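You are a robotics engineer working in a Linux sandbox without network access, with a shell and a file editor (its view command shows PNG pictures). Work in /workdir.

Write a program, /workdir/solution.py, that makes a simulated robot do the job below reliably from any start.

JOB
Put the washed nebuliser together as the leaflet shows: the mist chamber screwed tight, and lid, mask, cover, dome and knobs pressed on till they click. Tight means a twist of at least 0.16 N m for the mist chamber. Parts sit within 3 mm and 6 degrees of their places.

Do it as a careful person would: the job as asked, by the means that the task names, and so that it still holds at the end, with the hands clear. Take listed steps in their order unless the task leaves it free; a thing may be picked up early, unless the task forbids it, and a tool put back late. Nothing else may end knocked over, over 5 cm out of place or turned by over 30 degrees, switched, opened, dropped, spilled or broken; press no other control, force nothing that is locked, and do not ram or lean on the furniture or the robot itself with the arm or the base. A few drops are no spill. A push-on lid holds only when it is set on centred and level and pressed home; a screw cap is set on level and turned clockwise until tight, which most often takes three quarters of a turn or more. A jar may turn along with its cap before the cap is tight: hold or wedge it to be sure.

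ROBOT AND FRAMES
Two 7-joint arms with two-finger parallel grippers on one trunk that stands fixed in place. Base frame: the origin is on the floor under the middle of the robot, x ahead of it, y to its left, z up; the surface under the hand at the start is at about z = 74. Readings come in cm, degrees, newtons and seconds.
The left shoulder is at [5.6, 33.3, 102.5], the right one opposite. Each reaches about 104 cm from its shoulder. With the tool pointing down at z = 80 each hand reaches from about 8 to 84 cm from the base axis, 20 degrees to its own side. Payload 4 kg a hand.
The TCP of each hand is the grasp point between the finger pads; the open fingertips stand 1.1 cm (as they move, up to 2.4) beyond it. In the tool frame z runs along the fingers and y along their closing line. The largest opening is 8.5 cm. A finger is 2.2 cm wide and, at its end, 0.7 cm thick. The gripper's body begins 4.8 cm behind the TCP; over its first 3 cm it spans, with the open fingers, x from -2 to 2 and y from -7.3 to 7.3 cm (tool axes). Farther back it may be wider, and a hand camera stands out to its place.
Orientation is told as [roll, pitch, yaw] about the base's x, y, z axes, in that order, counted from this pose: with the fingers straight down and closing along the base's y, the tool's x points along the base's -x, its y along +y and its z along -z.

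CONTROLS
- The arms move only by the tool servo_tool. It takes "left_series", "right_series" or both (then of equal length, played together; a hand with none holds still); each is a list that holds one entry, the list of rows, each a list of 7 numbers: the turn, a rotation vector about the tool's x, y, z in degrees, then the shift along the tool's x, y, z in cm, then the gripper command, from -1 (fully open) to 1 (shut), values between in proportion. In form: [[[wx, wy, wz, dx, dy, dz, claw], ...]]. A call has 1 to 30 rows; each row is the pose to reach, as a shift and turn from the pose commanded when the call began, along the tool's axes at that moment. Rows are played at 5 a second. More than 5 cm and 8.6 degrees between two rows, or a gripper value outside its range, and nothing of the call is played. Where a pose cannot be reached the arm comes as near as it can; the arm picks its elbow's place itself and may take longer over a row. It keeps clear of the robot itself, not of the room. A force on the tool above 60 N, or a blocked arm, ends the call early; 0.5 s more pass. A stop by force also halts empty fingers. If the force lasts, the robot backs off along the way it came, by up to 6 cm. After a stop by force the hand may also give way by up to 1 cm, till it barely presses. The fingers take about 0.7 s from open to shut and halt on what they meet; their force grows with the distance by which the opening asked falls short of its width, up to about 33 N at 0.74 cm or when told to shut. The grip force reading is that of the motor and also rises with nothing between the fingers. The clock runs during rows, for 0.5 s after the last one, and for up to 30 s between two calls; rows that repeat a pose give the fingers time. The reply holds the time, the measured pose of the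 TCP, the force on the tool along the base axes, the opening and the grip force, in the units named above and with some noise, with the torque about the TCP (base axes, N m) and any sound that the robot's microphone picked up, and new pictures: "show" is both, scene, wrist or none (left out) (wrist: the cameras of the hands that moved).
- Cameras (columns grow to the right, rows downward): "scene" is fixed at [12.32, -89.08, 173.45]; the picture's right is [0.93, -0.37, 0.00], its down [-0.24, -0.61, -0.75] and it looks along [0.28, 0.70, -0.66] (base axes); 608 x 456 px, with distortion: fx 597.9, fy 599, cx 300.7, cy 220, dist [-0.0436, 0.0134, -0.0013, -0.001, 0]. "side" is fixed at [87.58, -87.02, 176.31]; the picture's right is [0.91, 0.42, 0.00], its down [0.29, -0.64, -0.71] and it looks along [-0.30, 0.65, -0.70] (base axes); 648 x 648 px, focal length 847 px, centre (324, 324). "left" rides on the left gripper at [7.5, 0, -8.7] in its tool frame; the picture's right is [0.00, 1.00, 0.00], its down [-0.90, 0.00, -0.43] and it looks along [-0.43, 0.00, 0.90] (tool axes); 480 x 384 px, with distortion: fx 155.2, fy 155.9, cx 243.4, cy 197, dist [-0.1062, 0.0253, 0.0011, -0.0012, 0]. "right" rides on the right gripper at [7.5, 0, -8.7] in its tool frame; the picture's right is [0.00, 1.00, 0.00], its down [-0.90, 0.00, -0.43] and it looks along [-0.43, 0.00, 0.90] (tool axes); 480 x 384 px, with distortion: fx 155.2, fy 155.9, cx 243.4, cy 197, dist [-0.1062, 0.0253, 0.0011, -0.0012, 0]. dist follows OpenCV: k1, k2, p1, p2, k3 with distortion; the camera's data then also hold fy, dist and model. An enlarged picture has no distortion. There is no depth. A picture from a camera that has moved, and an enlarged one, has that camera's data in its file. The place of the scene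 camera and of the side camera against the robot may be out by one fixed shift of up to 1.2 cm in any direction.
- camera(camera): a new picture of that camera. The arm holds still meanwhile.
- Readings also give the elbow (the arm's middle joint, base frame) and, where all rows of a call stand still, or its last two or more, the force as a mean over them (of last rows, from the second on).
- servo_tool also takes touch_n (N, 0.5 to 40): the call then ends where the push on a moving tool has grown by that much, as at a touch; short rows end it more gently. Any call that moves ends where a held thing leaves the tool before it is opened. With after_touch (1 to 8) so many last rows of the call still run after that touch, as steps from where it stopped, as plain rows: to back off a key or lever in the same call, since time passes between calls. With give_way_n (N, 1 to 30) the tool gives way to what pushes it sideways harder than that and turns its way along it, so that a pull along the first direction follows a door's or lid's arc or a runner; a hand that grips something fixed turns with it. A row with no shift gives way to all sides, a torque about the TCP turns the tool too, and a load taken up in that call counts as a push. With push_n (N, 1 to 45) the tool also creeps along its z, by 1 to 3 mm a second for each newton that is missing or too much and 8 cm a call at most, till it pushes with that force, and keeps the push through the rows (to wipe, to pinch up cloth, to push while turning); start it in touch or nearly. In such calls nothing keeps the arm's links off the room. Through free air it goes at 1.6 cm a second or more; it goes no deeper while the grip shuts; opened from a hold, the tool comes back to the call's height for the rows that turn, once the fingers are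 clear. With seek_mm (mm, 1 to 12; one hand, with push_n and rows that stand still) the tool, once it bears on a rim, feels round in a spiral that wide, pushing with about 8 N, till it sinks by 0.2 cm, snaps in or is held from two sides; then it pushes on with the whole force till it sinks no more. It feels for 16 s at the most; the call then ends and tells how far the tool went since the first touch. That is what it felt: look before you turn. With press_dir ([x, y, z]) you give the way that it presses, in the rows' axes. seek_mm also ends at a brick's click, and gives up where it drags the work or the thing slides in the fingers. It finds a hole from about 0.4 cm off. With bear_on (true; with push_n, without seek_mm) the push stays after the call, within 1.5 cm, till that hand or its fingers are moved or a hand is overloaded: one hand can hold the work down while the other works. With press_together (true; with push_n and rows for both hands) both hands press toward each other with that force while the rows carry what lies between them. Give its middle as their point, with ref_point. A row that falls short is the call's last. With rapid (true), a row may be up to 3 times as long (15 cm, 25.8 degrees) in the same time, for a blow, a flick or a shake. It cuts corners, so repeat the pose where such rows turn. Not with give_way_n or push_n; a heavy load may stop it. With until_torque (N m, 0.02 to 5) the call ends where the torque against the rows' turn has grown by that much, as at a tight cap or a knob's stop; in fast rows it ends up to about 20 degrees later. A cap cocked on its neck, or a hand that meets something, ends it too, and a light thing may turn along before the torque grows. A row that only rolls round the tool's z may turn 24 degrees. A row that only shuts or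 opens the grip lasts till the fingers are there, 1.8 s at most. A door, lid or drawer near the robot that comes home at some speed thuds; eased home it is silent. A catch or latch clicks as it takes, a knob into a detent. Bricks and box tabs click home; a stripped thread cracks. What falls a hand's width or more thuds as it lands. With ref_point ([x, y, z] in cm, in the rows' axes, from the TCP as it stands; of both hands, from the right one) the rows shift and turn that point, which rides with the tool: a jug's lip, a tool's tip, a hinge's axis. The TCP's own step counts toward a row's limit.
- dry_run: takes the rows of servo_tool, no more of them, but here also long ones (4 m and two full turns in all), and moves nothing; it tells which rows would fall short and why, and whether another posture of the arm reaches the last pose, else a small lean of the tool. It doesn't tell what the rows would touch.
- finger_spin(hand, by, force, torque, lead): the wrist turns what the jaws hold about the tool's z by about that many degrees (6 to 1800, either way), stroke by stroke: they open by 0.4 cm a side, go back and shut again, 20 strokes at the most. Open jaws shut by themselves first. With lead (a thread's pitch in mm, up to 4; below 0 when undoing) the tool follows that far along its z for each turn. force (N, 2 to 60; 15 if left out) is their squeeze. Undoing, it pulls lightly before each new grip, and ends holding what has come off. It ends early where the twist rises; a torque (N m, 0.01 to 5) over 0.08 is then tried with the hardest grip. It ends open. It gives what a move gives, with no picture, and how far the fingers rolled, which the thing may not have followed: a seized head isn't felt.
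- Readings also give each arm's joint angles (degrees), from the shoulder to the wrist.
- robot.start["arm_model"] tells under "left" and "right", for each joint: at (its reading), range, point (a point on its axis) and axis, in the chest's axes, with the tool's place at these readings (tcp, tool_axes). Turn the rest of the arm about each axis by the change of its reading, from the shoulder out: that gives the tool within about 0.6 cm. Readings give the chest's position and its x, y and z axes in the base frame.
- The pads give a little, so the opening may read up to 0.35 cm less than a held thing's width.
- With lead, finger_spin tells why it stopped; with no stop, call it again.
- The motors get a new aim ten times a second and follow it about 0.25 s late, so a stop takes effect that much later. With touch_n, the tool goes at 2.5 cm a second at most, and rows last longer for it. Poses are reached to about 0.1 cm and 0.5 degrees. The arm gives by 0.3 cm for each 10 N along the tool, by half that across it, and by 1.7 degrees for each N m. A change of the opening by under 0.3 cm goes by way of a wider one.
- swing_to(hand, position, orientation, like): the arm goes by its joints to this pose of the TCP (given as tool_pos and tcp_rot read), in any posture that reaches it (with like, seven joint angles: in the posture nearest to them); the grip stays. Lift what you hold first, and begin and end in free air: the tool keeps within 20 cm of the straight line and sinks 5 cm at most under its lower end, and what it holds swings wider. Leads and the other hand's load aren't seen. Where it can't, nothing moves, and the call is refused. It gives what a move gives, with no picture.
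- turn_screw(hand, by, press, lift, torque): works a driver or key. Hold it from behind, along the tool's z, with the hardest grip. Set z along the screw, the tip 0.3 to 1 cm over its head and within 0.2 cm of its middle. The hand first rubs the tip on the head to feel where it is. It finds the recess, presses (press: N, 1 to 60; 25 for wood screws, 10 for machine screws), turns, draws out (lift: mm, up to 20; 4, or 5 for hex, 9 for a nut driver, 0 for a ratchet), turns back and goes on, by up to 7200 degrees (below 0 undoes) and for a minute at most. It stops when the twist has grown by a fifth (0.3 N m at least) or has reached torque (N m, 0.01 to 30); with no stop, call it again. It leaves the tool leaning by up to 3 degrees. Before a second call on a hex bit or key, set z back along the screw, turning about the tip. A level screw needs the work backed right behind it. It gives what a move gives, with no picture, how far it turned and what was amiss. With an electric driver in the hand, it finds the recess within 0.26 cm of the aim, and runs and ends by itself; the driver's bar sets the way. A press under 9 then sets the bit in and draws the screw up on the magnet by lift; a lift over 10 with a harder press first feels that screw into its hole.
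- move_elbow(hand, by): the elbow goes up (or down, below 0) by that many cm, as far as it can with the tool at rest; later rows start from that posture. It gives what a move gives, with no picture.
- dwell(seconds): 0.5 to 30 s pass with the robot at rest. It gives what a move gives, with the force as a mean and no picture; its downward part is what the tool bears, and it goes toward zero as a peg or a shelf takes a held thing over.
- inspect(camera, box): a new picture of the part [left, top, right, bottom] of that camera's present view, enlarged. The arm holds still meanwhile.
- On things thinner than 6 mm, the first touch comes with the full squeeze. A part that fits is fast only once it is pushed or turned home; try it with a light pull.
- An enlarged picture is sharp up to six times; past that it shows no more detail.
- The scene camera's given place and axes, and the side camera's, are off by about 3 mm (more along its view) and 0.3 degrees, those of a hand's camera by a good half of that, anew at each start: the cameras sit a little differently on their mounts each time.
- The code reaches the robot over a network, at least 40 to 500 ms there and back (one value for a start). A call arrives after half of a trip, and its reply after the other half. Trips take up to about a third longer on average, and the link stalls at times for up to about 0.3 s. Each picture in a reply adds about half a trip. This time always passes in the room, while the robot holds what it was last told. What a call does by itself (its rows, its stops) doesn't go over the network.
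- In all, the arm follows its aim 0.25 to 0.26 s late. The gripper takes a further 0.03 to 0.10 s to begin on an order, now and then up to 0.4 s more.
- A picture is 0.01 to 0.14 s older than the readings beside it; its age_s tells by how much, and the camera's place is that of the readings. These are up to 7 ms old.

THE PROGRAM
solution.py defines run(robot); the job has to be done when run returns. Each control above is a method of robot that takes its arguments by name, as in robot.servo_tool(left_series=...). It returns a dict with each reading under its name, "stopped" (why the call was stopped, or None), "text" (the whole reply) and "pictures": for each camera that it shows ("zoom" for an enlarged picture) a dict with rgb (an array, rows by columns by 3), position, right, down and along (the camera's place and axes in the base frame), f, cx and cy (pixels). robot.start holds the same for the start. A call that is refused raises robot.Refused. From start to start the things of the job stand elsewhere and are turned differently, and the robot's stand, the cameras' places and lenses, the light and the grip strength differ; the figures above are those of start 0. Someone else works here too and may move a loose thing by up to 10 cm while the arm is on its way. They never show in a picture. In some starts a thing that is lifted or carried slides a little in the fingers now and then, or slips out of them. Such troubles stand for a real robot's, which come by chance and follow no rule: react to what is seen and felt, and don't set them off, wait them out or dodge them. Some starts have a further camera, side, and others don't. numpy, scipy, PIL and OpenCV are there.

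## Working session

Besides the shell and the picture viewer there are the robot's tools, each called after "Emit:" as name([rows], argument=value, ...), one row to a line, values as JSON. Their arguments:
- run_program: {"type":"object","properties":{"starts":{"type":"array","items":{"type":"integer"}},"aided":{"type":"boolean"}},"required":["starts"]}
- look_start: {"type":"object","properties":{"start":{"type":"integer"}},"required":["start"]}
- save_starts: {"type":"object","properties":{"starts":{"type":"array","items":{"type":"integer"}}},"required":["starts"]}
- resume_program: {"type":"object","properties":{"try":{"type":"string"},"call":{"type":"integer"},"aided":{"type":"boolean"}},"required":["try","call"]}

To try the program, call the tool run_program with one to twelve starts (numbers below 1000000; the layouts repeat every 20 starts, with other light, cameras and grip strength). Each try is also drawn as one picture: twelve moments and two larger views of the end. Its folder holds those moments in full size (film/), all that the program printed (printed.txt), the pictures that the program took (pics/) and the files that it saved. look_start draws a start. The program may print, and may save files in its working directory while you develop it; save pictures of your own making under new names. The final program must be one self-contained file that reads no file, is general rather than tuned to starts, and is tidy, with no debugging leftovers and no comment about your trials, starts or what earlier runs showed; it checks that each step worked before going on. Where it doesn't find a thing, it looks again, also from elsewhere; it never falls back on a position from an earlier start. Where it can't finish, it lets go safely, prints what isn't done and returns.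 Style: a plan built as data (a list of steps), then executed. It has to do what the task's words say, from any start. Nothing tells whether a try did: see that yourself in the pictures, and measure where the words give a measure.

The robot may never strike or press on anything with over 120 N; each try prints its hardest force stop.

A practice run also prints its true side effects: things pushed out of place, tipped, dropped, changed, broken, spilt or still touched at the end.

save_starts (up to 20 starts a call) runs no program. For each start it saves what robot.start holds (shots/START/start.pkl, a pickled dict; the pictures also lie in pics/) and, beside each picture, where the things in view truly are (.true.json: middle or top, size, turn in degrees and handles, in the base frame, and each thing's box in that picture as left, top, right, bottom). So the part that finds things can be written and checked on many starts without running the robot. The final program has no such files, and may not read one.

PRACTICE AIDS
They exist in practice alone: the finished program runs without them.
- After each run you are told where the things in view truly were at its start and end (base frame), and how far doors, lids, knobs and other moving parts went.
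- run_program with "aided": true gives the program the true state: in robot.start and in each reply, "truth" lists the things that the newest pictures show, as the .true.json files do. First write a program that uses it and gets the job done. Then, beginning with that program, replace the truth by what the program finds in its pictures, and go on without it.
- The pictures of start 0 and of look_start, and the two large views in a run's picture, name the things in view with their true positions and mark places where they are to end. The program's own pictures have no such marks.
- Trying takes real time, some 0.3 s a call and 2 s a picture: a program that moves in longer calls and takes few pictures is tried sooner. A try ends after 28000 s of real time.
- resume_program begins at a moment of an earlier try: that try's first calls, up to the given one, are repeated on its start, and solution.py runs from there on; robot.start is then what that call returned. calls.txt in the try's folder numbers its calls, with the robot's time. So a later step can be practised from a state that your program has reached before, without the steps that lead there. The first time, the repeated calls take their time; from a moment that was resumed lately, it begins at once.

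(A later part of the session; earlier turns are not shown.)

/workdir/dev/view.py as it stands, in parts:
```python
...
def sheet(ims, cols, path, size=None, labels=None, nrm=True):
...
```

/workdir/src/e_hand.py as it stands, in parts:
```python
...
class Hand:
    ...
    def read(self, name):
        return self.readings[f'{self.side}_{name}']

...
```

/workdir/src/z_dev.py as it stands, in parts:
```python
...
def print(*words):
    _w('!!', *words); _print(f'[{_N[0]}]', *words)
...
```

```bash
cd /workdir && cat src/e_hand.py src/z_dev.py build.sh dev/ns.py dev/lib.py
```

```text
# ---------------------------------------------------------------- the hands

class Setback(Exception):
    """Something did not go as meant, and the step has to be tried anew."""


def tool_axes(yaw, lean=0.0):
    """Fingers down and the camera on the side that `yaw` points away from; `lean` tips the fingers toward `yaw`."""
    return turn('z', yaw) @ turn('y', -lean) @ FINGERS_DOWN


def tip_length(width):
    """How far the fingertips stand beyond the TCP at an opening."""
    return 1.1 + 5.7 * (math.sqrt(1 - (0.643 - (8.5 - width) / 11.4) ** 2) - 0.766)


@functools.lru_cache(maxsize=None)
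def fingers(width):
    tip, half = tip_length(width), width / 2
    return Kind('fingers', [block for s in (-1, 1) for block in (
        Block((-1.1, s * half, tip - 3.8), (1.1, s * (half + 0.7), tip)),
        Block((-1.1, s * (half + 0.7), tip - 3.8), (1.1, s * (half + 1.4), tip - 0.7)),
        Block((-1.5, s * (half + 0.5), -4.8), (1.5, s * (half + 2.9), tip - 3.4)))])


@functools.lru_cache(maxsize=None)
def gripper(width):
    """The whole hand at an opening, in the tool's frame."""
    pieces = [Block((-2, -7.3, -7.8), (2, 7.3, -4.8)), *(rod(4.5, 4, (0, 0, -11.8 - 4 * i)) for i in range(7)), Block((-7, -2.5, -17), (-4, 2.5, -9)),
              Block((5, -2.5, -13), (10, 2.5, -6.7)), Block((4, -4.5, -23), (9, 4.5, -16))]
    return Kind('gripper', pieces + fingers(width).pieces)


class Hand:
    def __init__(self, robot, side, readings):
        self.robot, self.side, self.readings = robot, side, readings
        self.sign = 1 if side == 'left' else -1
        model = robot.start['arm_model'][side]
        joints = np.array(model['point'])
        self.shoulder = np.array(robot.start['chest position']) + [*joints[0][:2], joints[1][2]]
        self.upper, self.fore = np.linalg.norm(joints[3] - joints[1]), np.linalg.norm(joints[5] - joints[3])
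        self.length = np.linalg.norm(joints[5] - model['tcp'])
        self.rest = Pose(np.array([30.0, 48 * self.sign, TABLE + 30]), tool_axes(90 * self.sign))
        self.lens = View(robot.start['pictures'][side])
        self.lens.given = self.pose.inverse() @ self.lens.given
        self.mount = np.zeros(6)
        self.lens.remount(self.mount)
        self.claw = -1.0
        self.held, self.held_width = None, 0.0
        self.heard = ''

    def read(self, name):
        return self.readings[f'{self.side}_{name}']

    @property
    def pose(self):
        return Pose(np.array(self.read('tool_pos'), float), turn('xyz', self.read('tcp_rot')) @ FINGERS_DOWN)

    @property
    def width(self):
        return round(max(float(self.read('grip_width')), 0.0), 1)

    def call(self, control, **arguments):
        try:
            reply = getattr(self.robot, control)(**arguments)
        except self.robot.Refused as refusal:
            raise Setback(f'a call was refused ({refusal})')
        self.readings.update(reply)
        self.heard += str(reply.get('heard', ''))
        return reply

    def holding(self):
        return self.held is not None and self.width > self.held_width - 0.8

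    def load(self):
        """The held part where it now is."""
        return Body(self.held.kind, self.pose @ self.held.pose)

    def posture(self, pose):
        """The span from shoulder to wrist, and the wrist's bend and roll, with the elbow up."""
        arm = pose.p - self.length * pose.R[:, 2] - self.shoulder
        span, along = np.linalg.norm(arm), normed(arm)
        a = (span ** 2 + self.upper ** 2 - self.fore ** 2) / (2 * span)
        elbow = a * along + math.sqrt(max(self.upper ** 2 - a * a, 0)) * normed(UP - along[2] * along)
        fore = normed(arm - elbow) @ pose.R
        return span, math.degrees(math.acos(np.clip(fore[2], -1, 1))), -self.sign * heading(fore)

    def reaches(self, pose):
        span, bend, roll = self.posture(pose)
        return 25.5 < span < 71.5 and bend < 110 and abs(roll) < 160

    def bearing(self, point):
        return heading(point - self.shoulder)

    def play(self, rows, **options):
        series = [[[float(v) for v in row] for row in rows]]
        return self.call('servo_tool', **{self.side + '_series': series}, **options)

    def path(self, *targets, step=4.5):
        """Poses through the targets, turning the way round that keeps the wrist off its stop."""
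        poses, roll = [self.pose], self.read('joint angles')[6]
        for target in targets:
            first = poses[-1]
            rel = first.R.T @ target.R
            twist = heading((rel[0, 0] + rel[1, 1], rel[1, 0] - rel[0, 1]))
            tilt, ways = spin_of(rel @ turn('z', -twist)), []
            for angle in (twist, twist - math.copysign(360, twist)):
                n = 1 + int(max(np.linalg.norm(target.p - first.p) / step, math.hypot(angle, *tilt) / 8.0))
                leg = [Pose(first.p + s * (target.p - first.p), first.R @ spin(s * tilt) @ turn('z', s * angle))
                       for s in np.arange(1, n + 1) / n]
                ways.append((np.unwrap([roll] + [self.posture(pose)[2] for pose in leg], period=360)[-1], leg))
                if abs(ways[0][0]) < 190:
                    break
            roll, leg = min(ways, key=lambda way: abs(way[0]))
            poses += leg
        return poses[1:]

    def go(self, *targets, step=4.5, rest=1, **options):
        """Moves through the targets, and tells whether something stopped the move."""
        poses, origin = self.path(*targets, step=step) + [targets[-1]] * rest, self.pose
        while poses:
            batch, poses = poses[:30], poses[30:]
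            steps = [origin.inverse() @ pose for pose in batch]
            count = next((i for i, s in enumerate(steps) if np.linalg.norm(spin_of(s.R)) > 170), len(steps))
            batch, poses = batch[:count], batch[count:] + poses
            reply = self.play([[*spin_of(s.R), *s.p, self.claw] for s in steps[:count]], **options)
            if self.held and not self.holding():
                raise Setback('it left the fingers')
            if reply['stopped']:
                return True
            origin = batch[-1]
        return False

    def miss(self, target):
        """How far the tool is from a pose, with a degree counted as a millimetre."""
        error = self.pose.inverse() @ target
        return max(np.linalg.norm(error.p), 0.1 * np.linalg.norm(spin_of(error.R)))

    def settle(self, target, within):
        for share in (1.0, 0.7, 0.7, 0.5):
            if self.miss(target) < within:
                break
            self.go(target.shifted((1 - share) * (self.pose.p - target.p)), step=1.5, rest=2)

    def aim_fingers(self, width):
        self.claw = float(np.clip(1 - 2 * width / 8.5, -1, 1))

    def grip(self, width):
        self.aim_fingers(width)
        self.play([[0, 0, 0, 0, 0, 0, self.claw]] * 2)

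    def swing(self, target):
        """Goes to a pose in free air by the joints, into the plain elbow-up posture."""
        like = [-self.sign * self.bearing(target.p), 20, 0, 85, 0, 75, self.posture(target)[2]]
        orientation = Rotation.from_matrix(target.R @ FINGERS_DOWN).as_euler('xyz', degrees=True)
        return self.call('swing_to', hand=self.side, position=[float(v) for v in target.p],
                         orientation=[float(v) for v in orientation], like=[float(v) for v in like])

    def look(self, points, margin=5):
        """An enlarged picture of the hand's camera that takes in these points."""
        pixels, size = self.lens.project(self.pose.into(points)), self.lens.size
        low, high = np.clip(pixels.min(0) - margin, 0, size), np.clip(pixels.max(0) + margin, 0, size)
        half = size / 2 * np.clip(((high - low) / size).max(), 1 / 6, 1)
        middle = np.clip((low + high) / 2, half, size - half)
        box = [int(round(v)) for v in (*(middle - half), *(middle + half))]
        return View(self.robot.inspect(camera=self.side, box=box)['pictures']['zoom'], self.mount)

    def fingers(self):
        """What the fingers may hide from the hand's camera."""
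        return Body(fingers(self.width), self.pose)

    def over(self, point, yaw, height):
        """The pose with the camera above a point, drawn in toward the shoulder as far as the reach needs."""
        pose = Pose(np.array([point[0], point[1], height]), tool_axes(yaw))
        pose = pose.shifted(-(pose.R @ self.lens.eye) * [1, 1, 0])
        outward = normed((pose.p - self.shoulder) * [1, 1, 0])
        while self.posture(pose)[0] > 71:
            pose = pose.shifted(-outward)
        while self.posture(pose)[0] < 26:
            pose = pose.shifted(outward)
        return pose



# DEV ONLY
import pickle, time, re, traceback
from PIL import Image
np.set_printoptions(precision=2, suppress=True, legacy='1.25')
_N = [0]; _LOG = []; _T = {}
def _w(*words):
    with open('log.txt', 'a') as f: f.write(' '.join(str(w) for w in words) + '\n')
_print = print
def print(*words):
    _w('!!', *words); _print(f'[{_N[0]}]', *words)
def note(tag, view, bodies, *words, others=()):
    if view is None: return _w('#   ', tag, *words)
    im = view.picture['rgb'].astype(np.float32); im = (np.clip(im / np.percentile(im, 99.5), 0, 1) ** .75 * 255).astype(np.uint8)
    for b, col in zip(bodies, [(255, 0, 0), (255, 255, 0), (0, 255, 0)] * 9):
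        P, _ = b.edges(view.eye, 0.1, [o for o in others if o is not b])
        for u in view.project(P[view.shows(P)]): im[int(u[1]), int(u[0])] = col
    _N[0] += 1
    Image.fromarray(im).save(f'n{_N[0]:03d}_{tag}.jpg', quality=90)
    ser = lambda b: (b.kind.name, b.pose.p, b.pose.R, b.kind.pieces[3].at[1] * 2 - .7 if b.kind.name == 'fingers' else b.score)
    _LOG.append((tag, view.picture, view.camera.p, view.camera.R, [ser(b) for b in bodies], [ser(b) for b in others], _T.get('truth')))
    _w(f'#[{_N[0]}]', tag, *words)
_call = Hand.call
def _logged(self, control, **a):
    r = _call(self, control, **a)
    odd = [l.replace("the force on the tool changed by as much as was asked; the commanded pose now lies on the row's line, as far along as the tool got", 'TOUCH') for l in r['text'].split('\n') if not re.match(r'(left_|right_|time_s|chest|left joints|right joints)', l)]
    opts = {k: v for k, v in a.items() if 'series' not in k}
    n = len(a.get(self.side + '_series', [[]])[0])
    _w(f"{r['time_s']} {self.side[0]} {control[:5]} n={n} {opts or ''} -> {self.read('tool_pos')} {self.read('tcp_rot')} F{self.read('wrist_force')} w{self.read('grip_width')} j7={self.read('joint angles')[6]}", *odd)
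    return r
Hand.call = _logged
_run = run
def run(robot):
    _insp = robot.inspect
    def insp(**a):
        r = _insp(**a); _T['truth'] = r.get('truth'); return r
    try: robot.inspect = insp
    except Exception: pass
    try: _run(robot)
    except Exception: _w('!!', traceback.format_exc()); raise
    finally: pickle.dump(_LOG, open('notes.pkl', 'wb'))
cd /workdir; cat src/[a-y]_*.py src/z_dev.py > solution.py; python -m pyflakes solution.py 2>/dev/null; python -c "import solution"
import sys,glob,numpy as np
sys.path.insert(0,'/workdir/dev')
from view import *
d=glob.glob(f'/workdir/runs/{sys.argv[1]}*')[0]; pat=sys.argv[2] if len(sys.argv)>2 else ''
fs=sorted(glob.glob(d+'/n*.jpg'))
if '-' in pat: a,b=map(int,pat.split('-')); fs=[f for f in fs if a<=int(f.split('/')[-1][1:4])<=b]
elif pat[:1].isdigit(): fs=[f for f in fs if int(f.split('/')[-1][1:4]) in map(int,pat.split(','))]
else: fs=[f for f in fs if pat in f.split('/')[-1]]
w=int(sys.argv[3]) if len(sys.argv)>3 else 400
sheet([np.array(Image.open(f)) for f in fs],min(len(fs),1920//w),'/workdir/v/a.png',size=(w,w*4//5),labels=[f.split('/')[-1][1:-4] for f in fs],nrm=False)
import glob,pickle,sys,time
sys.path.insert(0,'/workdir/dev')
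for f in sorted(glob.glob('/workdir/src/[a-y]_*.py')): exec(compile(open(f).read(),f,'exec'))
from view import sheet,norm
NAMES={'air filter':FILTER,'water float':FLOAT,'filter cover':COVER,'float dome':DOME,'control knob':KNOB,'air duct':DUCT,'tank seal':SEAL,'solution cup':CUP,'mist chamber':CHAMBER,'splash guard':GUARD,'chamber lid':LID,'round face mask':MASK}
def draw(view,bodies,others=(),im=None,col=(255,0,0),spacing=0.2):
    im=norm(view.picture['rgb']).copy() if im is None else im
    for b in bodies:
        P,_=b.edges(view.eye,spacing,[o for o in others if o is not b])
        for u in view.project(P[view.shows(P)]): im[int(u[1]),int(u[0])]=col
    return im
```

```bash
cd /workdir && cat src/f_job.py
```

```text
# ---------------------------------------------------------------- the job

STATIONS = [(36, -48), (60, -48), (60, -24), (36, -24), (36, 0), (60, 0), (36, 44), (60, 44), (60, 22), (36, 22)]
MORE_STATIONS = [(72, 12), (72, -12), (72, 34), (72, -36), (24, 30), (24, -30), (24, 8), (48, 10), (48, -12),
                 (48, 33), (48, -36), (48, -62), (48, 58)]
LIKELY, SURE = 0.2, 0.3
ATTEMPTS = 10
TIGHT_TORQUE = 0.26


@dataclass(frozen=True)
class Grasp:
    hand: Hand
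    pose: Pose
    width: float
    merit: float

    @property
    def opening(self):
        return min(self.width + 2.0, 8.5)


class Job:
    def __init__(self, robot):
        readings = dict(robot.start)
        self.hands = [Hand(robot, side, readings) for side in ('right', 'left')]
        self.active = self.hands[0]
        self.unit = None
        self.loose, self.mounted = [], {}
        self.last_seen, self.fallen = {}, set()
        self.area = None

    # ---- keeping clear

    def bodies(self, *but):
        unit = [self.unit, Body(HOUSING, self.unit.pose)] if self.unit else []
        return [body for body in unit + self.loose + list(self.mounted.values()) if body not in but]

    def clearance(self, points, *but):
        """The least distance from these points to the things that are known."""
        least = 5.0
        for body in self.bodies(*but):
            near = points[np.linalg.norm(points - body.middle, axis=1) < body.kind.size + least]
            if len(near):
                least = min(least, body.distance(near).min())
        return least

    def room(self, pose, width, *but):
        """How freely the hand stands at a pose: clear of the table and of known things, and not far out among others."""
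        points = pose.out(gripper(width).skin)
        above = points[:, 2] - TABLE
        outside = (points[:, :2] @ self.area[:, :2].T + self.area[:, 2]).max(1) - 0.4 * above
        bulk = above[gripper(width).skin[:, 2] < -4].min() - 0.5
        return min(self.clearance(points, *but), bulk, 2.0) - 0.08 * np.clip(outside.max(), 0, 25)

    def travel(self, hand, target):
        """Sends the other hand to rest, then goes up as far as needed, over to the target, and down to it."""
        if self.active is not hand:
            self.travel(self.active, self.active.rest)
            self.active = hand
        skin = np.vstack([gripper(hand.width).skin] + ([hand.held.skin()] if hand.held else []))
        start, way = hand.pose, []
        if apart(start.p, target.p) > 1.5 or hand.miss(Pose(start.p, target.R)) > 1.0:
            for z in np.arange(TABLE + 14, TABLE + 36, 2.0):
                way = [start.at_height(max(z, start.p[2])), target.at_height(max(z, target.p[2]))]
                poses = hand.path(*way)[len(hand.path(way[0])) - 1:]
                if self.clearance(np.vstack([pose.out(skin) for pose in poses])) > 2.0:
                    break
        if way and hand.go(*way) or hand.miss(target) > 0.6 and hand.go(target, step=2.0, touch_n=6):
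            raise Setback('the hand met something on its way')
        if hand.miss(target) > 1.5:
            raise Setback('the hand fell short')

    # ---- finding things

    def view_from_above(self, point, hand=None):
        hand = hand or min(self.hands, key=lambda hand: apart(hand.shoulder, point) - (hand is self.active))
        poses = [hand.over(point, yaw * hand.sign, TABLE + 27) for yaw in (90, 135, -90)]
        self.travel(hand, next((pose for pose in poses if hand.reaches(pose)), poses[0]))
        return hand.look(hand.pose.out(hand.lens.eye + [[-14, -25, 35], [20, 0, 35], [-14, 25, 35]]))

    def survey(self):
        for hand in self.hands:
            hand.grip(8.5)
            hand.swing(hand.rest)
        views = [(self.view_from_above(point), self.active) for point in STATIONS]
        self.unit = sight_unit([view for view, _ in views])
        for hand in reversed(self.hands):
            self.calibrate(hand)
        for view, hand in views:
            view.remount(hand.mount)
        found = [body for view, _ in views for kind in {step.part for step in PLAN}
                 for body in sightings(view, kind, resting(kind))]
        for body in sorted(found, key=lambda body: -body.score):
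            if body.score > LIKELY and self.is_new(body):
                self.loose.append(body)
        corners = [body.skin()[:, :2] for body in self.bodies()]
        self.ground = ConvexHull(np.vstack(corners)).equations
        self.area = ConvexHull(np.vstack(corners + [hand.shoulder[:2] for hand in self.hands])).equations

    def is_new(self, body):
        """Whether a sighting can be a part that is still missing."""
        known = self.loose + list(self.mounted.values())
        missing = sum(step.part is body.kind for step in PLAN) - sum(other.kind is body.kind for other in known)
        rivals = [other for other in known if other in self.loose or other.kind.tints == body.kind.tints]
        return missing > 0 and all(other.distance(body.middle[None])[0] > 0.5 for other in rivals)

    def calibrate(self, hand):
        """Measures how the hand's camera sits on its mount, from the unit as seen from several sides."""
        views = []
        for yaw, height in ((50, 19), (110, 22), (170, 16), (230, 19), (80, 16)):
            middle = self.unit.pose.p
            self.travel(hand, hand.over(middle, hand.bearing(middle) + hand.sign * yaw, TABLE + height))
            views.append(hand.look(self.unit.skin()))
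            mount = mount_error(views, self.unit) if len(views) >= 3 else None
            if mount is not None:
                hand.mount = mount
                return
        raise Setback('the unit cannot be made out')

    def find_unit(self, hand):
        """Finds the unit anew, with all that sits on it."""
        for offset in ((0, 0, 0), (0, 10, 0), (0, -10, 0), (-10, 0, 0)):
            view = self.view_from_above(self.unit.pose.p + offset, hand)
            unit = sight_unit([view])
            carried = [Body(body.kind, unit.pose @ self.unit.pose.inverse() @ body.pose) for body in self.mounted.values()]
            unit = align(view, unit, 1.0, carried)
            note('unit', view, [unit], unit.score, unit.pose.p - self.unit.pose.p, others=carried)
            if unit.score > 0.5:
                return self.move_unit(unit.pose)
        raise Setback('the unit is not to be seen')

    def move_unit(self, pose):
        for body in self.mounted.values():
            body.pose = pose @ self.unit.pose.inverse() @ body.pose
        self.unit.pose = pose

    def search(self, step):
        """Looks for a part: where it was last seen, then from station to station."""
        kind, seat = step.part, self.seat_of(step)
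        near = self.last_seen.get(kind, self.unit.pose.p)
        for point in [near] + sorted(STATIONS + MORE_STATIONS, key=lambda point: apart(point, near)):
            view = self.view_from_above(point)
            tilts = [0, *kind.lies] if kind in self.fallen else [0]
            found = sightings(view, kind, resting(kind, tilts))
            found = [body for body in found if Body(HOUSING, self.unit.pose).distance(body.middle[None])[0] > 0]
            if kind in self.fallen and view.shows(self.unit.skin()).any():
                on_deck = sightings(view, kind, resting(kind, tilts), TABLE + DECK)
                found += [body for body in on_deck if np.all(abs(self.unit.pose.into(body.middle)[:2]) < HOUSING.pieces[0].half[:2])]
            found = sorted((body for body in found if self.is_new(body)), key=lambda body: -body.score)
            note('search', view, found[:2], kind.name, [(round(b.score, 2), round(b.pose.tilt()), b.middle) for b in found[:3]])
            if found and found[0].score > SURE:
                self.loose.append(found[0])
                return
        raise Setback('it is nowhere to be seen')

    def forget(self, body):
        self.loose.remove(body)
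        self.last_seen[body.kind] = body.middle

    # ---- taking and moving parts

    def upright_grasps(self, hand, kind, pose, rise, opening, *but):
        """Ways to hold a standing part from straight above and go up by `rise`, best first."""
        first, grasps = heading(pose.R[:, 0]), []
        for yaw in range(0, 360, 15) if kind.round else (first, first + 180):
            tool = Pose(pose.p + UP * (kind.tips + tip_length(kind.width)), tool_axes(yaw))
            if hand.reaches(tool) and hand.reaches(tool.shifted(rise * UP)):
                merit = self.room(tool, min(kind.width + opening, 8.5), *but) - abs(hand.posture(tool)[2]) / 500
                grasps.append(Grasp(hand, tool, kind.width, merit))
        return sorted(grasps, key=lambda grasp: -grasp.merit)

    def leaning_grasps(self, hand, body):
        """Ways to take a part however it lies, with the tool leaning."""
        kind, axes, grasps = body.kind, body.pose.R, []
        standing = body.pose.tilt() < 10
        width, height = (kind.width, kind.tips + 0.6) if standing else kind.waist
        if abs(axes[2, 2]) > 0.97:
            yaws = range(0, 360, 15) if kind.round else heading(axes[:, 0]) + np.array([0, 180])
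        else:
            yaws = heading(axes[:, 2]) + np.array([0, 180])
            width = width if kind.round else 2 * kind.pieces[0].half[0]
        floor = body.foot() + (max(kind.tips - 0.5, 0.2) if standing else 0.2)
        for yaw, lean in lattice(yaws, range(-40, 61, 10)):
            R = tool_axes(yaw, lean)
            pose = Pose(body.pose.out(height * UP) + R[:, 2] * (0.9 - tip_length(width)), R)
            pose = pose.shifted(UP * max(floor - pose.out(fingers(width).skin)[:, 2].min(), 0))
            if hand.reaches(pose) and hand.reaches(pose.shifted(11 * UP)):
                grasps.append(Grasp(hand, pose, width, self.room(pose, min(width + 2.0, 8.5), body)))
        return grasps

    def take(self, grasp, body):
        hand, kind = grasp.hand, body.kind
        standoff = body.skin()[:, 2].max() + 2.5 - grasp.pose.out(fingers(grasp.width).skin)[:, 2].min()
        hand.aim_fingers(grasp.opening)
        self.travel(hand, grasp.pose.shifted(standoff * UP))
        view = hand.look(body.surroundings(1.5))
        seen = sightings(view, kind, [Pose((body.pose.p[2] - body.foot()) * UP, body.pose.R)], body.foot(), most=2)
        note('pick', view, seen[:1], kind.name, hand.side, [(round(b.score, 2), b.pose.p - body.pose.p) for b in seen[:1]], round(grasp.merit, 1))
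        if not seen or seen[0].score < LIKELY or apart(seen[0].middle, body.middle) > 1.5:
            self.forget(body)
            raise Setback('it is not where it was seen')
        target = seen[0].pose @ body.pose.inverse() @ grasp.pose
        body.pose = seen[0].pose
        hand.go(target.shifted((standoff - 1.5) * UP), step=1.5)
        if hand.go(target, step=0.8, touch_n=4) and hand.pose.p[2] > target.p[2] + 0.3:
            self.forget(body)
            raise Setback('a finger came down on something')
        hand.settle(target, 0.1)
        hand.grip(0)
        self.forget(body)
        if abs(hand.width - grasp.width) > 0.45:
            hand.grip(grasp.opening)
            raise Setback('the fingers did not shut on it')
        hold = hand.pose.inverse() @ body.pose
        if kind.round and body.pose.tilt() < 10:
            hold = Pose(hold.p, hand.pose.R.T @ turn('z', heading(hand.pose.R[:, 1]) - 90))
        hand.held, hand.held_width = Body(kind, hold), hand.width

    def free_spots(self, kind):
        """Places on the table among the known things where a part has room, the roomiest first."""
        spots = lattice(np.arange(20, 80, 2.5), np.arange(-50, 50, 2.5), [TABLE + 1])
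        spots = spots[(spots[:, :2] @ self.ground[:, :2].T + self.ground[:, 2]).max(1) < -kind.radius]
        gaps = np.min([body.distance(spots) for body in self.bodies()], 0) - kind.radius
        order = np.argsort(-np.minimum(gaps, 7) + 0.03 * np.linalg.norm(spots - self.unit.pose.p, axis=1))
        return [spots[i] - UP for i in order if gaps[i] > 1.5]

    def setting_down(self, hand, held, width, step):
        """A pose that sets the held part down, as upright as it can be, where a hand can take it on to its place."""
        placers = [other for other in self.hands if self.placings(other, step)] if step else self.hands
        up = held.pose.R[:, 2]
        lean = np.clip(math.degrees(math.atan2(up[0], -up[2])), -40, 60)
        best = None
        for spot in self.free_spots(held.kind):
            above = Pose(spot + 4 * UP, FINGERS_DOWN)
            if not any(27 < other.posture(above)[0] < 68 for other in placers):
                continue
            for yaw in range(0, 360, 20):
                part = Body(held.kind, Pose(np.zeros(3), tool_axes(yaw, lean)) @ held.pose)
                pose = Pose(spot - [*part.middle[:2], part.foot()], tool_axes(yaw, lean))
                if hand.reaches(pose) and hand.reaches(pose.shifted(11 * UP)):
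                    merit = self.room(pose, min(width + 2.0, 8.5)) - abs(hand.posture(pose)[2]) / 500
                    if best is None or merit > best.merit:
                        best = Grasp(hand, pose, width, merit)
            if best and best.merit > 1.2:
                break
        return best

    def set_down(self, hand, step):
        way = self.setting_down(hand, hand.held, hand.width, step)
        if way is None:
            raise Setback('there is no room to set it down')
        self.travel(hand, way.pose.shifted(2.5 * UP))
        hand.go(way.pose.shifted(-1.5 * UP), step=0.3, rest=0, touch_n=2.5)
        part, hand.held = hand.load(), None
        hand.grip(way.opening)
        hand.go(hand.pose.shifted(UP * (part.kind.size + 4)), step=1.5)
        if part.pose.tilt() < 10:
            self.loose.append(Body(part.kind, placed(*part.pose.p[:2], TABLE, heading(part.pose.R[:, 0]))))
        else:
            self.last_seen[part.kind] = part.middle
            self.fallen.add(part.kind)

    def bring_nearer(self, body, step):
        """Moves a part that lies tipped or out of easy reach to where it stands handy."""
        ways = []
        for grasp in (grasp for hand in self.hands for grasp in self.leaning_grasps(hand, body)):
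            up = grasp.pose.R.T @ body.pose.R[:, 2]
            lean = math.degrees(math.atan2(up[0], -up[2]))
            short = abs(lean - np.clip(lean, -40, 60))
            if grasp.merit > -0.5:
                ways.append((2 * min(grasp.merit, 1.0) - short / 15 - abs(lean - 10) / 60, grasp))
        for _, grasp in sorted(ways, key=lambda way: -way[0])[:8]:
            onward = self.setting_down(grasp.hand, Body(body.kind, grasp.pose.inverse() @ body.pose), grasp.width, step)
            if onward and onward.merit > -0.3:
                self.take(grasp, body)
                return self.set_down(grasp.hand, step)
        self.forget(body)
        raise Setback('no hand can get at it')

    def fetch(self, step):
        """Gets the step's part into a hand that can put it in its place."""
        for _ in range(5):
            if not any(body.kind is step.part for body in self.loose):
                self.search(step)
            bodies, ways = [body for body in self.loose if body.kind is step.part], []
            for hand in self.hands:
                placings = self.placings(hand, step)
                for body in bodies if placings else ():
                    grasps = self.upright_grasps(hand, body.kind, body.pose, 11, 2.0, body) if body.pose.tilt() < 10 else []
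                    if grasps and grasps[0].merit > -0.2:
                        merit = min(grasps[0].merit, placings[0].merit, 0.8) - apart(hand.shoulder, body.middle) / 50
                        ways.append((merit, grasps[0], body))
            if ways:
                _, grasp, body = max(ways, key=lambda way: way[0])
                self.take(grasp, body)
                return grasp.hand
            self.bring_nearer(bodies[0], step)
        raise Setback('it does not come to stand within reach')

    # ---- putting parts in their places

    def base_of(self, step):
        return next(body for body in self.bodies() if body.kind is step.onto and body not in self.loose)

    def seat_of(self, step):
        return self.base_of(step).pose @ placed(*step.seat)

    def placings(self, hand, step):
        seat = self.seat_of(step)
        under = [body for body in self.mounted.values() if apart(body.pose.p, seat.p) < 1]
        grasps = self.upright_grasps(hand, step.part, seat, step.entry + 3, 0.8, self.unit, *under)
        return [grasp for grasp in grasps if grasp.merit > -0.5]

    def measure_hold(self, hand):
        """Sees how the part sits between the fingers, where it may have slid."""
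        part, tool, hidden = hand.load(), hand.pose, [hand.fingers()]
        view = hand.look(part.surroundings(0.8))
        pads = Pose(tool.out([0, 0, tip_length(hand.width) - 0.7]), tool.R)
        firm = fit(view, hand.load(), [0.15, 0.05, 0.05, 0.3, 0.7, 0.5], hidden, frame=pads)
        tries = [slide(view, Body(part.kind, pads @ Pose(np.zeros(3), turn('y', pitch)) @ pads.inverse() @ part.pose),
                       1.4, hidden, view.likeness(part.kind), tool.R.T[::2]) for pitch in range(-32, 33, 8)]
        slid = [fit(view, body, [0.4, 0.05, 0.4, 0.5, 5, 0.5], hidden, (0.3, 0.2, 0.12, 0.08), pads)
                for body in sorted(tries, key=lambda body: -body.score)[:3]]
        slid = max(slid, key=lambda body: body.score)
        best = slid if slid.score > firm.score + 0.1 else firm
        note('hold', view, [best], part.kind.name, *[(round(b.score, 2), (b.pose.p - part.pose.p) @ tool.R, round(b.pose.tilt(), 1)) for b in (firm, slid)], 'SLID' * (best is slid), others=hidden)
        hand.held = Body(part.kind, tool.inverse() @ best.pose, best.score)

    def measure_base(self, hand, step):
        """Sees exactly where the thing is that the held part goes onto."""
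        base = self.base_of(step)
        hidden = [hand.fingers(), hand.load()] + [body for body in self.mounted.values() if body is not base]
        view = hand.look(np.vstack([base.skin(), Body(step.part, self.seat_of(step)).surroundings(1.5)]))
        freedom = [0.3, 0.3, 0, 0, 0, 0.5 * (base is self.unit)]
        tries = [Body(base.kind, base.pose), slide(view, Body(base.kind, base.pose), 0.8, hidden)]
        seen = max((fit(view, body, freedom, hidden) for body in tries), key=lambda body: body.score)
        note('base', view, [seen], round(seen.score, 2), seen.pose.p - base.pose.p, others=hidden)
        if seen.score < 0.45:
            self.find_unit(hand)
            raise Setback('the unit was not where it had been')
        if base is self.unit:
            self.move_unit(seen.pose)
        base.pose = seen.pose

    def seated_pose(self, hand, step):
        """The tool's pose, near the present one, with the held part on its seat."""
        part, seat = hand.load().pose, self.seat_of(step)
        level = spin(np.degrees(np.cross(part.R[:, 2], UP))) if part.tilt() > 1.5 else np.eye(3)
        twist = 0 if step.part.round else wrap(2 * (heading(seat.R[:, 0]) - heading(part.R[:, 0]))) / 2
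        return Pose(seat.p, turn('z', twist) @ level @ part.R) @ hand.held.pose.inverse()

    def set_on(self, hand, step):
        """Carries the held part over its place and lets it down into it."""
        self.travel(hand, self.placings(hand, step)[0].pose.shifted(UP * (step.entry + 2.8)))
        self.measure_hold(hand)
        self.measure_base(hand, step)
        goal = self.seated_pose(hand, step)
        hand.go(goal.shifted(UP * (step.entry + 1.2)), step=1.0)
        above = goal.shifted(UP * (step.entry + 0.5))
        hand.go(above, step=0.5)
        hand.settle(above, 0.06)
        depth = 0.75 if step.fixing == 'screw' else 0.25
        for force in (3, 7):
            hand.go(goal.shifted(-0.5 * UP), step=0.2, rest=0, touch_n=force)
            note('touch', None, [], force, hand.pose.p - goal.p)
            if hand.pose.p[2] < goal.p[2] + depth:
                return goal
        down = [float(v) for v in -hand.pose.R[2]]
        hand.play([[0, 0, 0, 0, 0, 0, hand.claw]] * 2, push_n=9, seek_mm=4, press_dir=down)
        hand.go(hand.pose.at_height(goal.p[2] - 0.5), step=0.2, rest=0, touch_n=5)
        note('seek', None, [], hand.pose.p - goal.p)
        if hand.pose.p[2] > goal.p[2] + depth + 0.15:
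            raise Setback('it did not go in')
        return goal

    def press(self, hand, goal):
        for force in (12, 20, 30):
            if 'snap' not in hand.heard:
                hand.go(hand.pose.at_height(goal.p[2] - 1.5), step=0.1, rest=0, touch_n=force)
                note('press', None, [], force, hand.pose.p - goal.p, hand.heard)
        if 'snap' not in hand.heard:
            raise Setback('it did not click')

    def screw(self, hand, goal):
        hand.held = None
        for _ in range(3):
            reply = hand.call('finger_spin', hand=hand.side, by=720, force=20, torque=TIGHT_TORQUE, lead=3)
            note('spin', None, [], reply['fingers rolled'], reply['stopped'], hand.pose.p - goal.p)
            if 'torque' in str(reply['stopped']):
                return
        raise Setback('it did not get tight')

    def confirm(self, hand, step):
        """Lets go, and sees that the part sits in its place."""
        kind, seat = step.part, self.seat_of(step)
        hand.held = None
        hand.grip(max(hand.width, kind.width + 0.8))
        hand.go(hand.pose.shifted(UP * (kind.height - kind.tips + 4)), step=1.5)
        hidden = [hand.fingers()] + self.bodies()
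        view = hand.look(Body(kind, seat).surroundings(1.0))
        seen = fit(view, Body(kind, seat), [0.1, 0.1, 0.15, 1, 1, 0], hidden)
        note('check', view, [seen], round(seen.score, 2), seen.pose.p - seat.p, round(seen.pose.tilt(), 1), others=hidden)
        self.mounted[step] = Body(kind, seat)

    def complete(self, step):
        for _ in range(ATTEMPTS):
            try:
                hand = self.active if self.active.held else self.fetch(step)
                hand.heard = ''
                goal = self.set_on(hand, step)
                if step.fixing == 'click':
                    self.press(hand, goal)
                elif step.fixing == 'screw':
                    self.screw(hand, goal)
                self.confirm(hand, step)
                return True
            except Setback as setback:
                print(f'{step.part.name}: {setback}')
                self.recover()
        return False

    def recover(self):
        hand = self.active
        if hand.held and not hand.holding():
            self.last_seen[hand.held.kind] = hand.load().middle
            self.fallen.add(hand.held.kind)
            hand.held = None
        hand.go(hand.pose.shifted(5 * UP), step=1.5)


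def run(robot):
    job = Job(robot)
    job.survey()
    for step in PLAN:
        if not job.complete(step):
            print('NOT DONE', step.part.name)
            break
    job.travel(job.active, job.active.rest)
```

```bash
cd /workdir && cut -c1-260 runs/013_start14/log.txt | tail -30; ls runs/013_start14 runs/013_start14/pics; grep -n '!!' runs/013_start0/log.txt | head -3; grep -n -B14 -m1 'no hand can' runs/013_start0/log.txt | cut -c1-220
```

```text
22.9 r servo n=8  -> [36.1, -7.42, 101.39] [-0.1, 0.0, -89.9] F[-0.2, 0.5, 0.2] w8.49 j7=37.7
25.8 r servo n=8  -> [60.1, -7.66, 100.75] [-0.2, 0.0, -89.9] F[-0.2, 0.2, 0.3] w8.49 j7=53.7
29.9 r servo n=14  -> [30.0, -47.81, 103.7] [0.3, 0.1, -90.3] F[0.3, 1.2, 0.8] w8.49 j7=123.1
31.4 l servo n=4  -> [36.01, 51.24, 100.87] [0.1, 0.1, 90.0] F[0.8, 0.7, 1.4] w8.52 j7=118.7
34.3 l servo n=8  -> [59.98, 51.27, 101.17] [0.1, -0.3, 90.0] F[0.1, -0.1, 0.8] w8.52 j7=102.9
37.1 l servo n=7  -> [60.03, 29.51, 101.22] [0.0, -0.1, 90.0] F[-0.5, 0.2, -0.7] w8.52 j7=79.7
40.2 l servo n=8  -> [35.73, 29.46, 100.76] [-0.3, 0.1, 90.1] F[0.4, -0.5, -0.9] w8.52 j7=82.6
44.7 l servo n=13  -> [59.22, -8.1, 93.04] [-0.2, 0.3, 8.1] F[0.4, 0.2, 0.1] w8.52 j7=125.3
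48.1 l servo n=10  -> [59.01, -6.18, 95.94] [0.0, -0.2, 68.0] F[0.4, -0.9, -0.3] w8.52 j7=68.6
51.4 l servo n=10  -> [55.11, -9.37, 89.9] [0.0, 0.1, 127.9] F[0.3, 0.6, 0.5] w8.52 j7=6.1
56.8 l servo n=17  -> [30.02, 48.16, 104.06] [-0.1, 0.2, 89.9] F[0.4, 0.4, 0.3] w8.52 j7=122.9
60.3 r servo n=13  -> [65.83, -19.03, 93.18] [0.1, 0.1, -31.8] F[-0.5, -1.0, 0.4] w8.49 j7=120.1
63.7 r servo n=10  -> [59.83, -22.83, 95.95] [0.2, 0.0, -91.2] F[-0.5, 0.6, -0.5] w8.49 j7=67.1
66.9 r servo n=10  -> [53.49, -18.76, 90.04] [0.0, -0.1, -151.9] F[0.3, -0.7, -0.4] w8.49 j7=6.4
70.8 r servo n=10  -> [53.32, -11.4, 92.97] [0.0, -0.2, 148.3] F[-0.2, -0.6, 0.1] w8.49 j7=-53.1
77.1 r servo n=21  -> [63.4, -21.57, 90.11] [0.1, -0.1, -61.7] F[0.9, 0.7, -0.4] w8.49 j7=92.4
!! Traceback (most recent call last):
  File "solution.py", line 1234, in run
    try: _run(robot)
         ~~~~^^^^^^^
  File "solution.py", line 1189, in run
    job.survey()
    ~~~~~~~~~~^^
  File "solution.py", line 844, in survey
    self.calibrate(hand)
    ~~~~~~~~~~~~~~^^^^^^
  File "solution.py", line 874, in calibrate
    raise Setback('the unit cannot be made out')
<run_path>.Setback: the unit cannot be made out

runs/013_start14:
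calls.txt
film
film.png
log.txt
notes.pkl
pics
printed.txt
solution.py

runs/013_start14/pics:
000_left.json
000_left.png
000_right.json
000_right.png
000_scene.json
000_scene.png
000_side.json
000_side.png
008_zoom.json
008_zoom.png
010_zoom.json
010_zoom.png
013_zoom.json
013_zoom.png
015_zoom.json
015_zoom.png
018_zoom.json
018_zoom.png
020_zoom.json
020_zoom.png
024_zoom.json
024_zoom.png
026_zoom.json
026_zoom.png
029_zoom.json
029_zoom.png
031_zoom.json
031_zoom.png
034_zoom.json
034_zoom.png
036_zoom.json
036_zoom.png
039_zoom.json
039_zoom.png
043_zoom.json
043_zoom.png
046_zoom.json
046_zoom.png
048_zoom.json
048_zoom.png
051_zoom.json
051_zoom.png
054_zoom.json
054_zoom.png
254:!! solution cup: no hand can get at it
258:!! solution cup: no hand can get at it
262:!! solution cup: no hand can get at it
240-474.0 l servo n=4 {'touch_n': 6} -> [79.04, 38.37, 82.67] [0.1, 10.2, 150.2] F[0.9, 0.1, 0.5] w6.06 j7=38.5
241-#[37] pick solution cup left [(0.54, array([-0.15, -0.1 ,  0.  ]))] 1.8
242-476.0 l servo n=3  -> [78.69, 38.23, 81.06] [-0.2, 9.8, 149.7] F[-0.5, 0.2, 1.0] w6.06 j7=38.8
243-477.9 l servo n=5 {'touch_n': 4} -> [78.66, 38.24, 78.54] [-0.2, 9.7, 150.2] F[-0.2, -0.4, -0.4] w6.04 j7=38.6
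244-479.2 l servo n=3  -> [78.78, 38.2, 78.56] [0.3, 10.3, 150.3] F[0.7, -0.2, 1.0] w6.04 j7=39.0
245-481.3 l servo n=2  -> [78.84, 38.21, 78.87] [-0.1, 10.5, 149.9] F[-0.4, 0.7, 3.6] w3.95 j7=39.3
246-486.8 l servo n=18  -> [48.42, -14.86, 91.76] [0.1, -11.0, 179.7] F[0.5, -0.7, -1.1] w3.95 j7=-43.1
247-492.6 l servo n=7 {'touch_n': 6} -> [48.48, -14.97, 81.7] [0.0, -10.5, -179.9] F[0.3, 0.7, 0.0] w3.95 j7=-41.4
248-495.5 l servo n=14 {'touch_n': 2.5} -> [48.57, -14.91, 79.13] [-0.2, -10.4, -179.9] F[0.3, 0.6, -0.2] w3.95 j7=-40.9 stopped in row 11 (left hand): TOUCH
249-496.9 l servo n=2  -> [48.56, -14.91, 79.12] [-0.2, -10.4, -179.9] F[-0.1, -0.3, 0.8] w6.05 j7=-40.9
250-498.8 l servo n=6  -> [48.59, -14.89, 85.84] [-0.2, -10.4, -179.9] F[0.0, 1.0, 0.1] w6.05 j7=-42.2
251-503.5 l servo n=18  -> [29.62, 48.08, 103.67] [0.1, 0.3, 90.0] F[-0.4, 0.4, 0.3] w6.05 j7=120.3
252-506.2 r servo n=9  -> [47.4, -22.29, 100.8] [0.0, 0.0, -90.0] F[0.1, 0.7, 0.4] w2.98 j7=82.1
253-#[38] search solution cup [(0.83, 180, array([ 46.68, -14.71,  75.85]))]
254:!! solution cup: no hand can get at it
```

View /workdir/start0/pics/000_side.png

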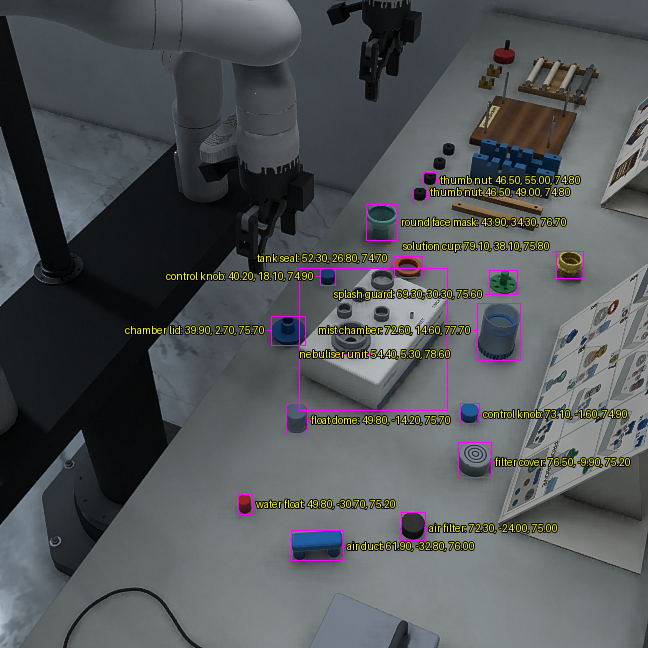

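```bash
cd /workdir && cat dev/view.py; python - <<'E'
exec(open('dev/lib.py').read())
from PIL import Image
import json
ims=[np.array(Image.open(f'runs/013_start14/pics/{n:03d}_zoom.png'))[...,:3] for n in (34,36,39,43,46,48,51,54)]
ims.append(np.array(Image.open('runs/013_start0/n038_search.jpg')))
sheet(ims,3,'v/a.png',size=(600,480))
print(open('runs/013_start14/pics/043_zoom.json').read())
E
```

```text
import numpy as np, cv2
from PIL import Image
def norm(im, g=0.75):
    a=im.astype(np.float32); hi=np.percentile(a,99.5)
    return (np.clip(a/hi,0,1)**g*255).astype(np.uint8)
def sheet(ims, cols, path, size=None, labels=None, nrm=True):
    if size is None: size=(ims[0].shape[1],ims[0].shape[0])
    rows=(len(ims)+cols-1)//cols
    W=np.zeros((rows*size[1],cols*size[0],3),np.uint8)
    for j,im in enumerate(ims):
        a=cv2.resize(norm(im) if nrm else im,size,interpolation=cv2.INTER_AREA if im.shape[1]>size[0] else cv2.INTER_CUBIC)
        if labels: cv2.putText(a,str(labels[j]),(3,14),cv2.FONT_HERSHEY_SIMPLEX,0.45,(255,255,0),1,cv2.LINE_AA)
        W[(j//cols)*size[1]:(j//cols+1)*size[1],(j%cols)*size[0]:(j%cols+1)*size[0]]=a
    Image.fromarray(W).save(path)
def ortho(p, c, z, half, ppc, yaw=0):
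    from base import project
    n=int(2*half*ppc); g=(np.arange(n)+.5)/ppc-half
    X,Y=np.meshgrid(g,-g); cs,sn=np.cos(np.radians(yaw)),np.sin(np.radians(yaw))
    P=np.stack([c[0]+cs*X-sn*Y,c[1]+sn*X+cs*Y,np.full_like(X,z)],-1).reshape(-1,3)
    uv=project(p,P).reshape(n,n,2).astype(np.float32)-0.5
    return cv2.remap(p['rgb'],uv[...,0],uv[...,1],cv2.INTER_LINEAR)
def grid(im,half,ppc,step=1):
    im=im.copy(); n=im.shape[0]
    for k in np.arange(-int(half),int(half)+.01,step):
        q=int(round((k+half)*ppc)); col=(255,0,0) if abs(k)<1e-6 else (0,120,255)
        im[max(q,0):q+1,::4]=col; im[::4,max(q,0):q+1]=col
    return im
{"position": [59.45, -15.15, 102.01], "right": [0.5275, 0.8495, 0.0025], "down": [0.7665, -0.4773, 0.4298], "along": [0.3664, -0.2248, -0.9029], "f": 357.8, "cx": 217.3, "cy": 436.7, "age_s": 0.025}
```

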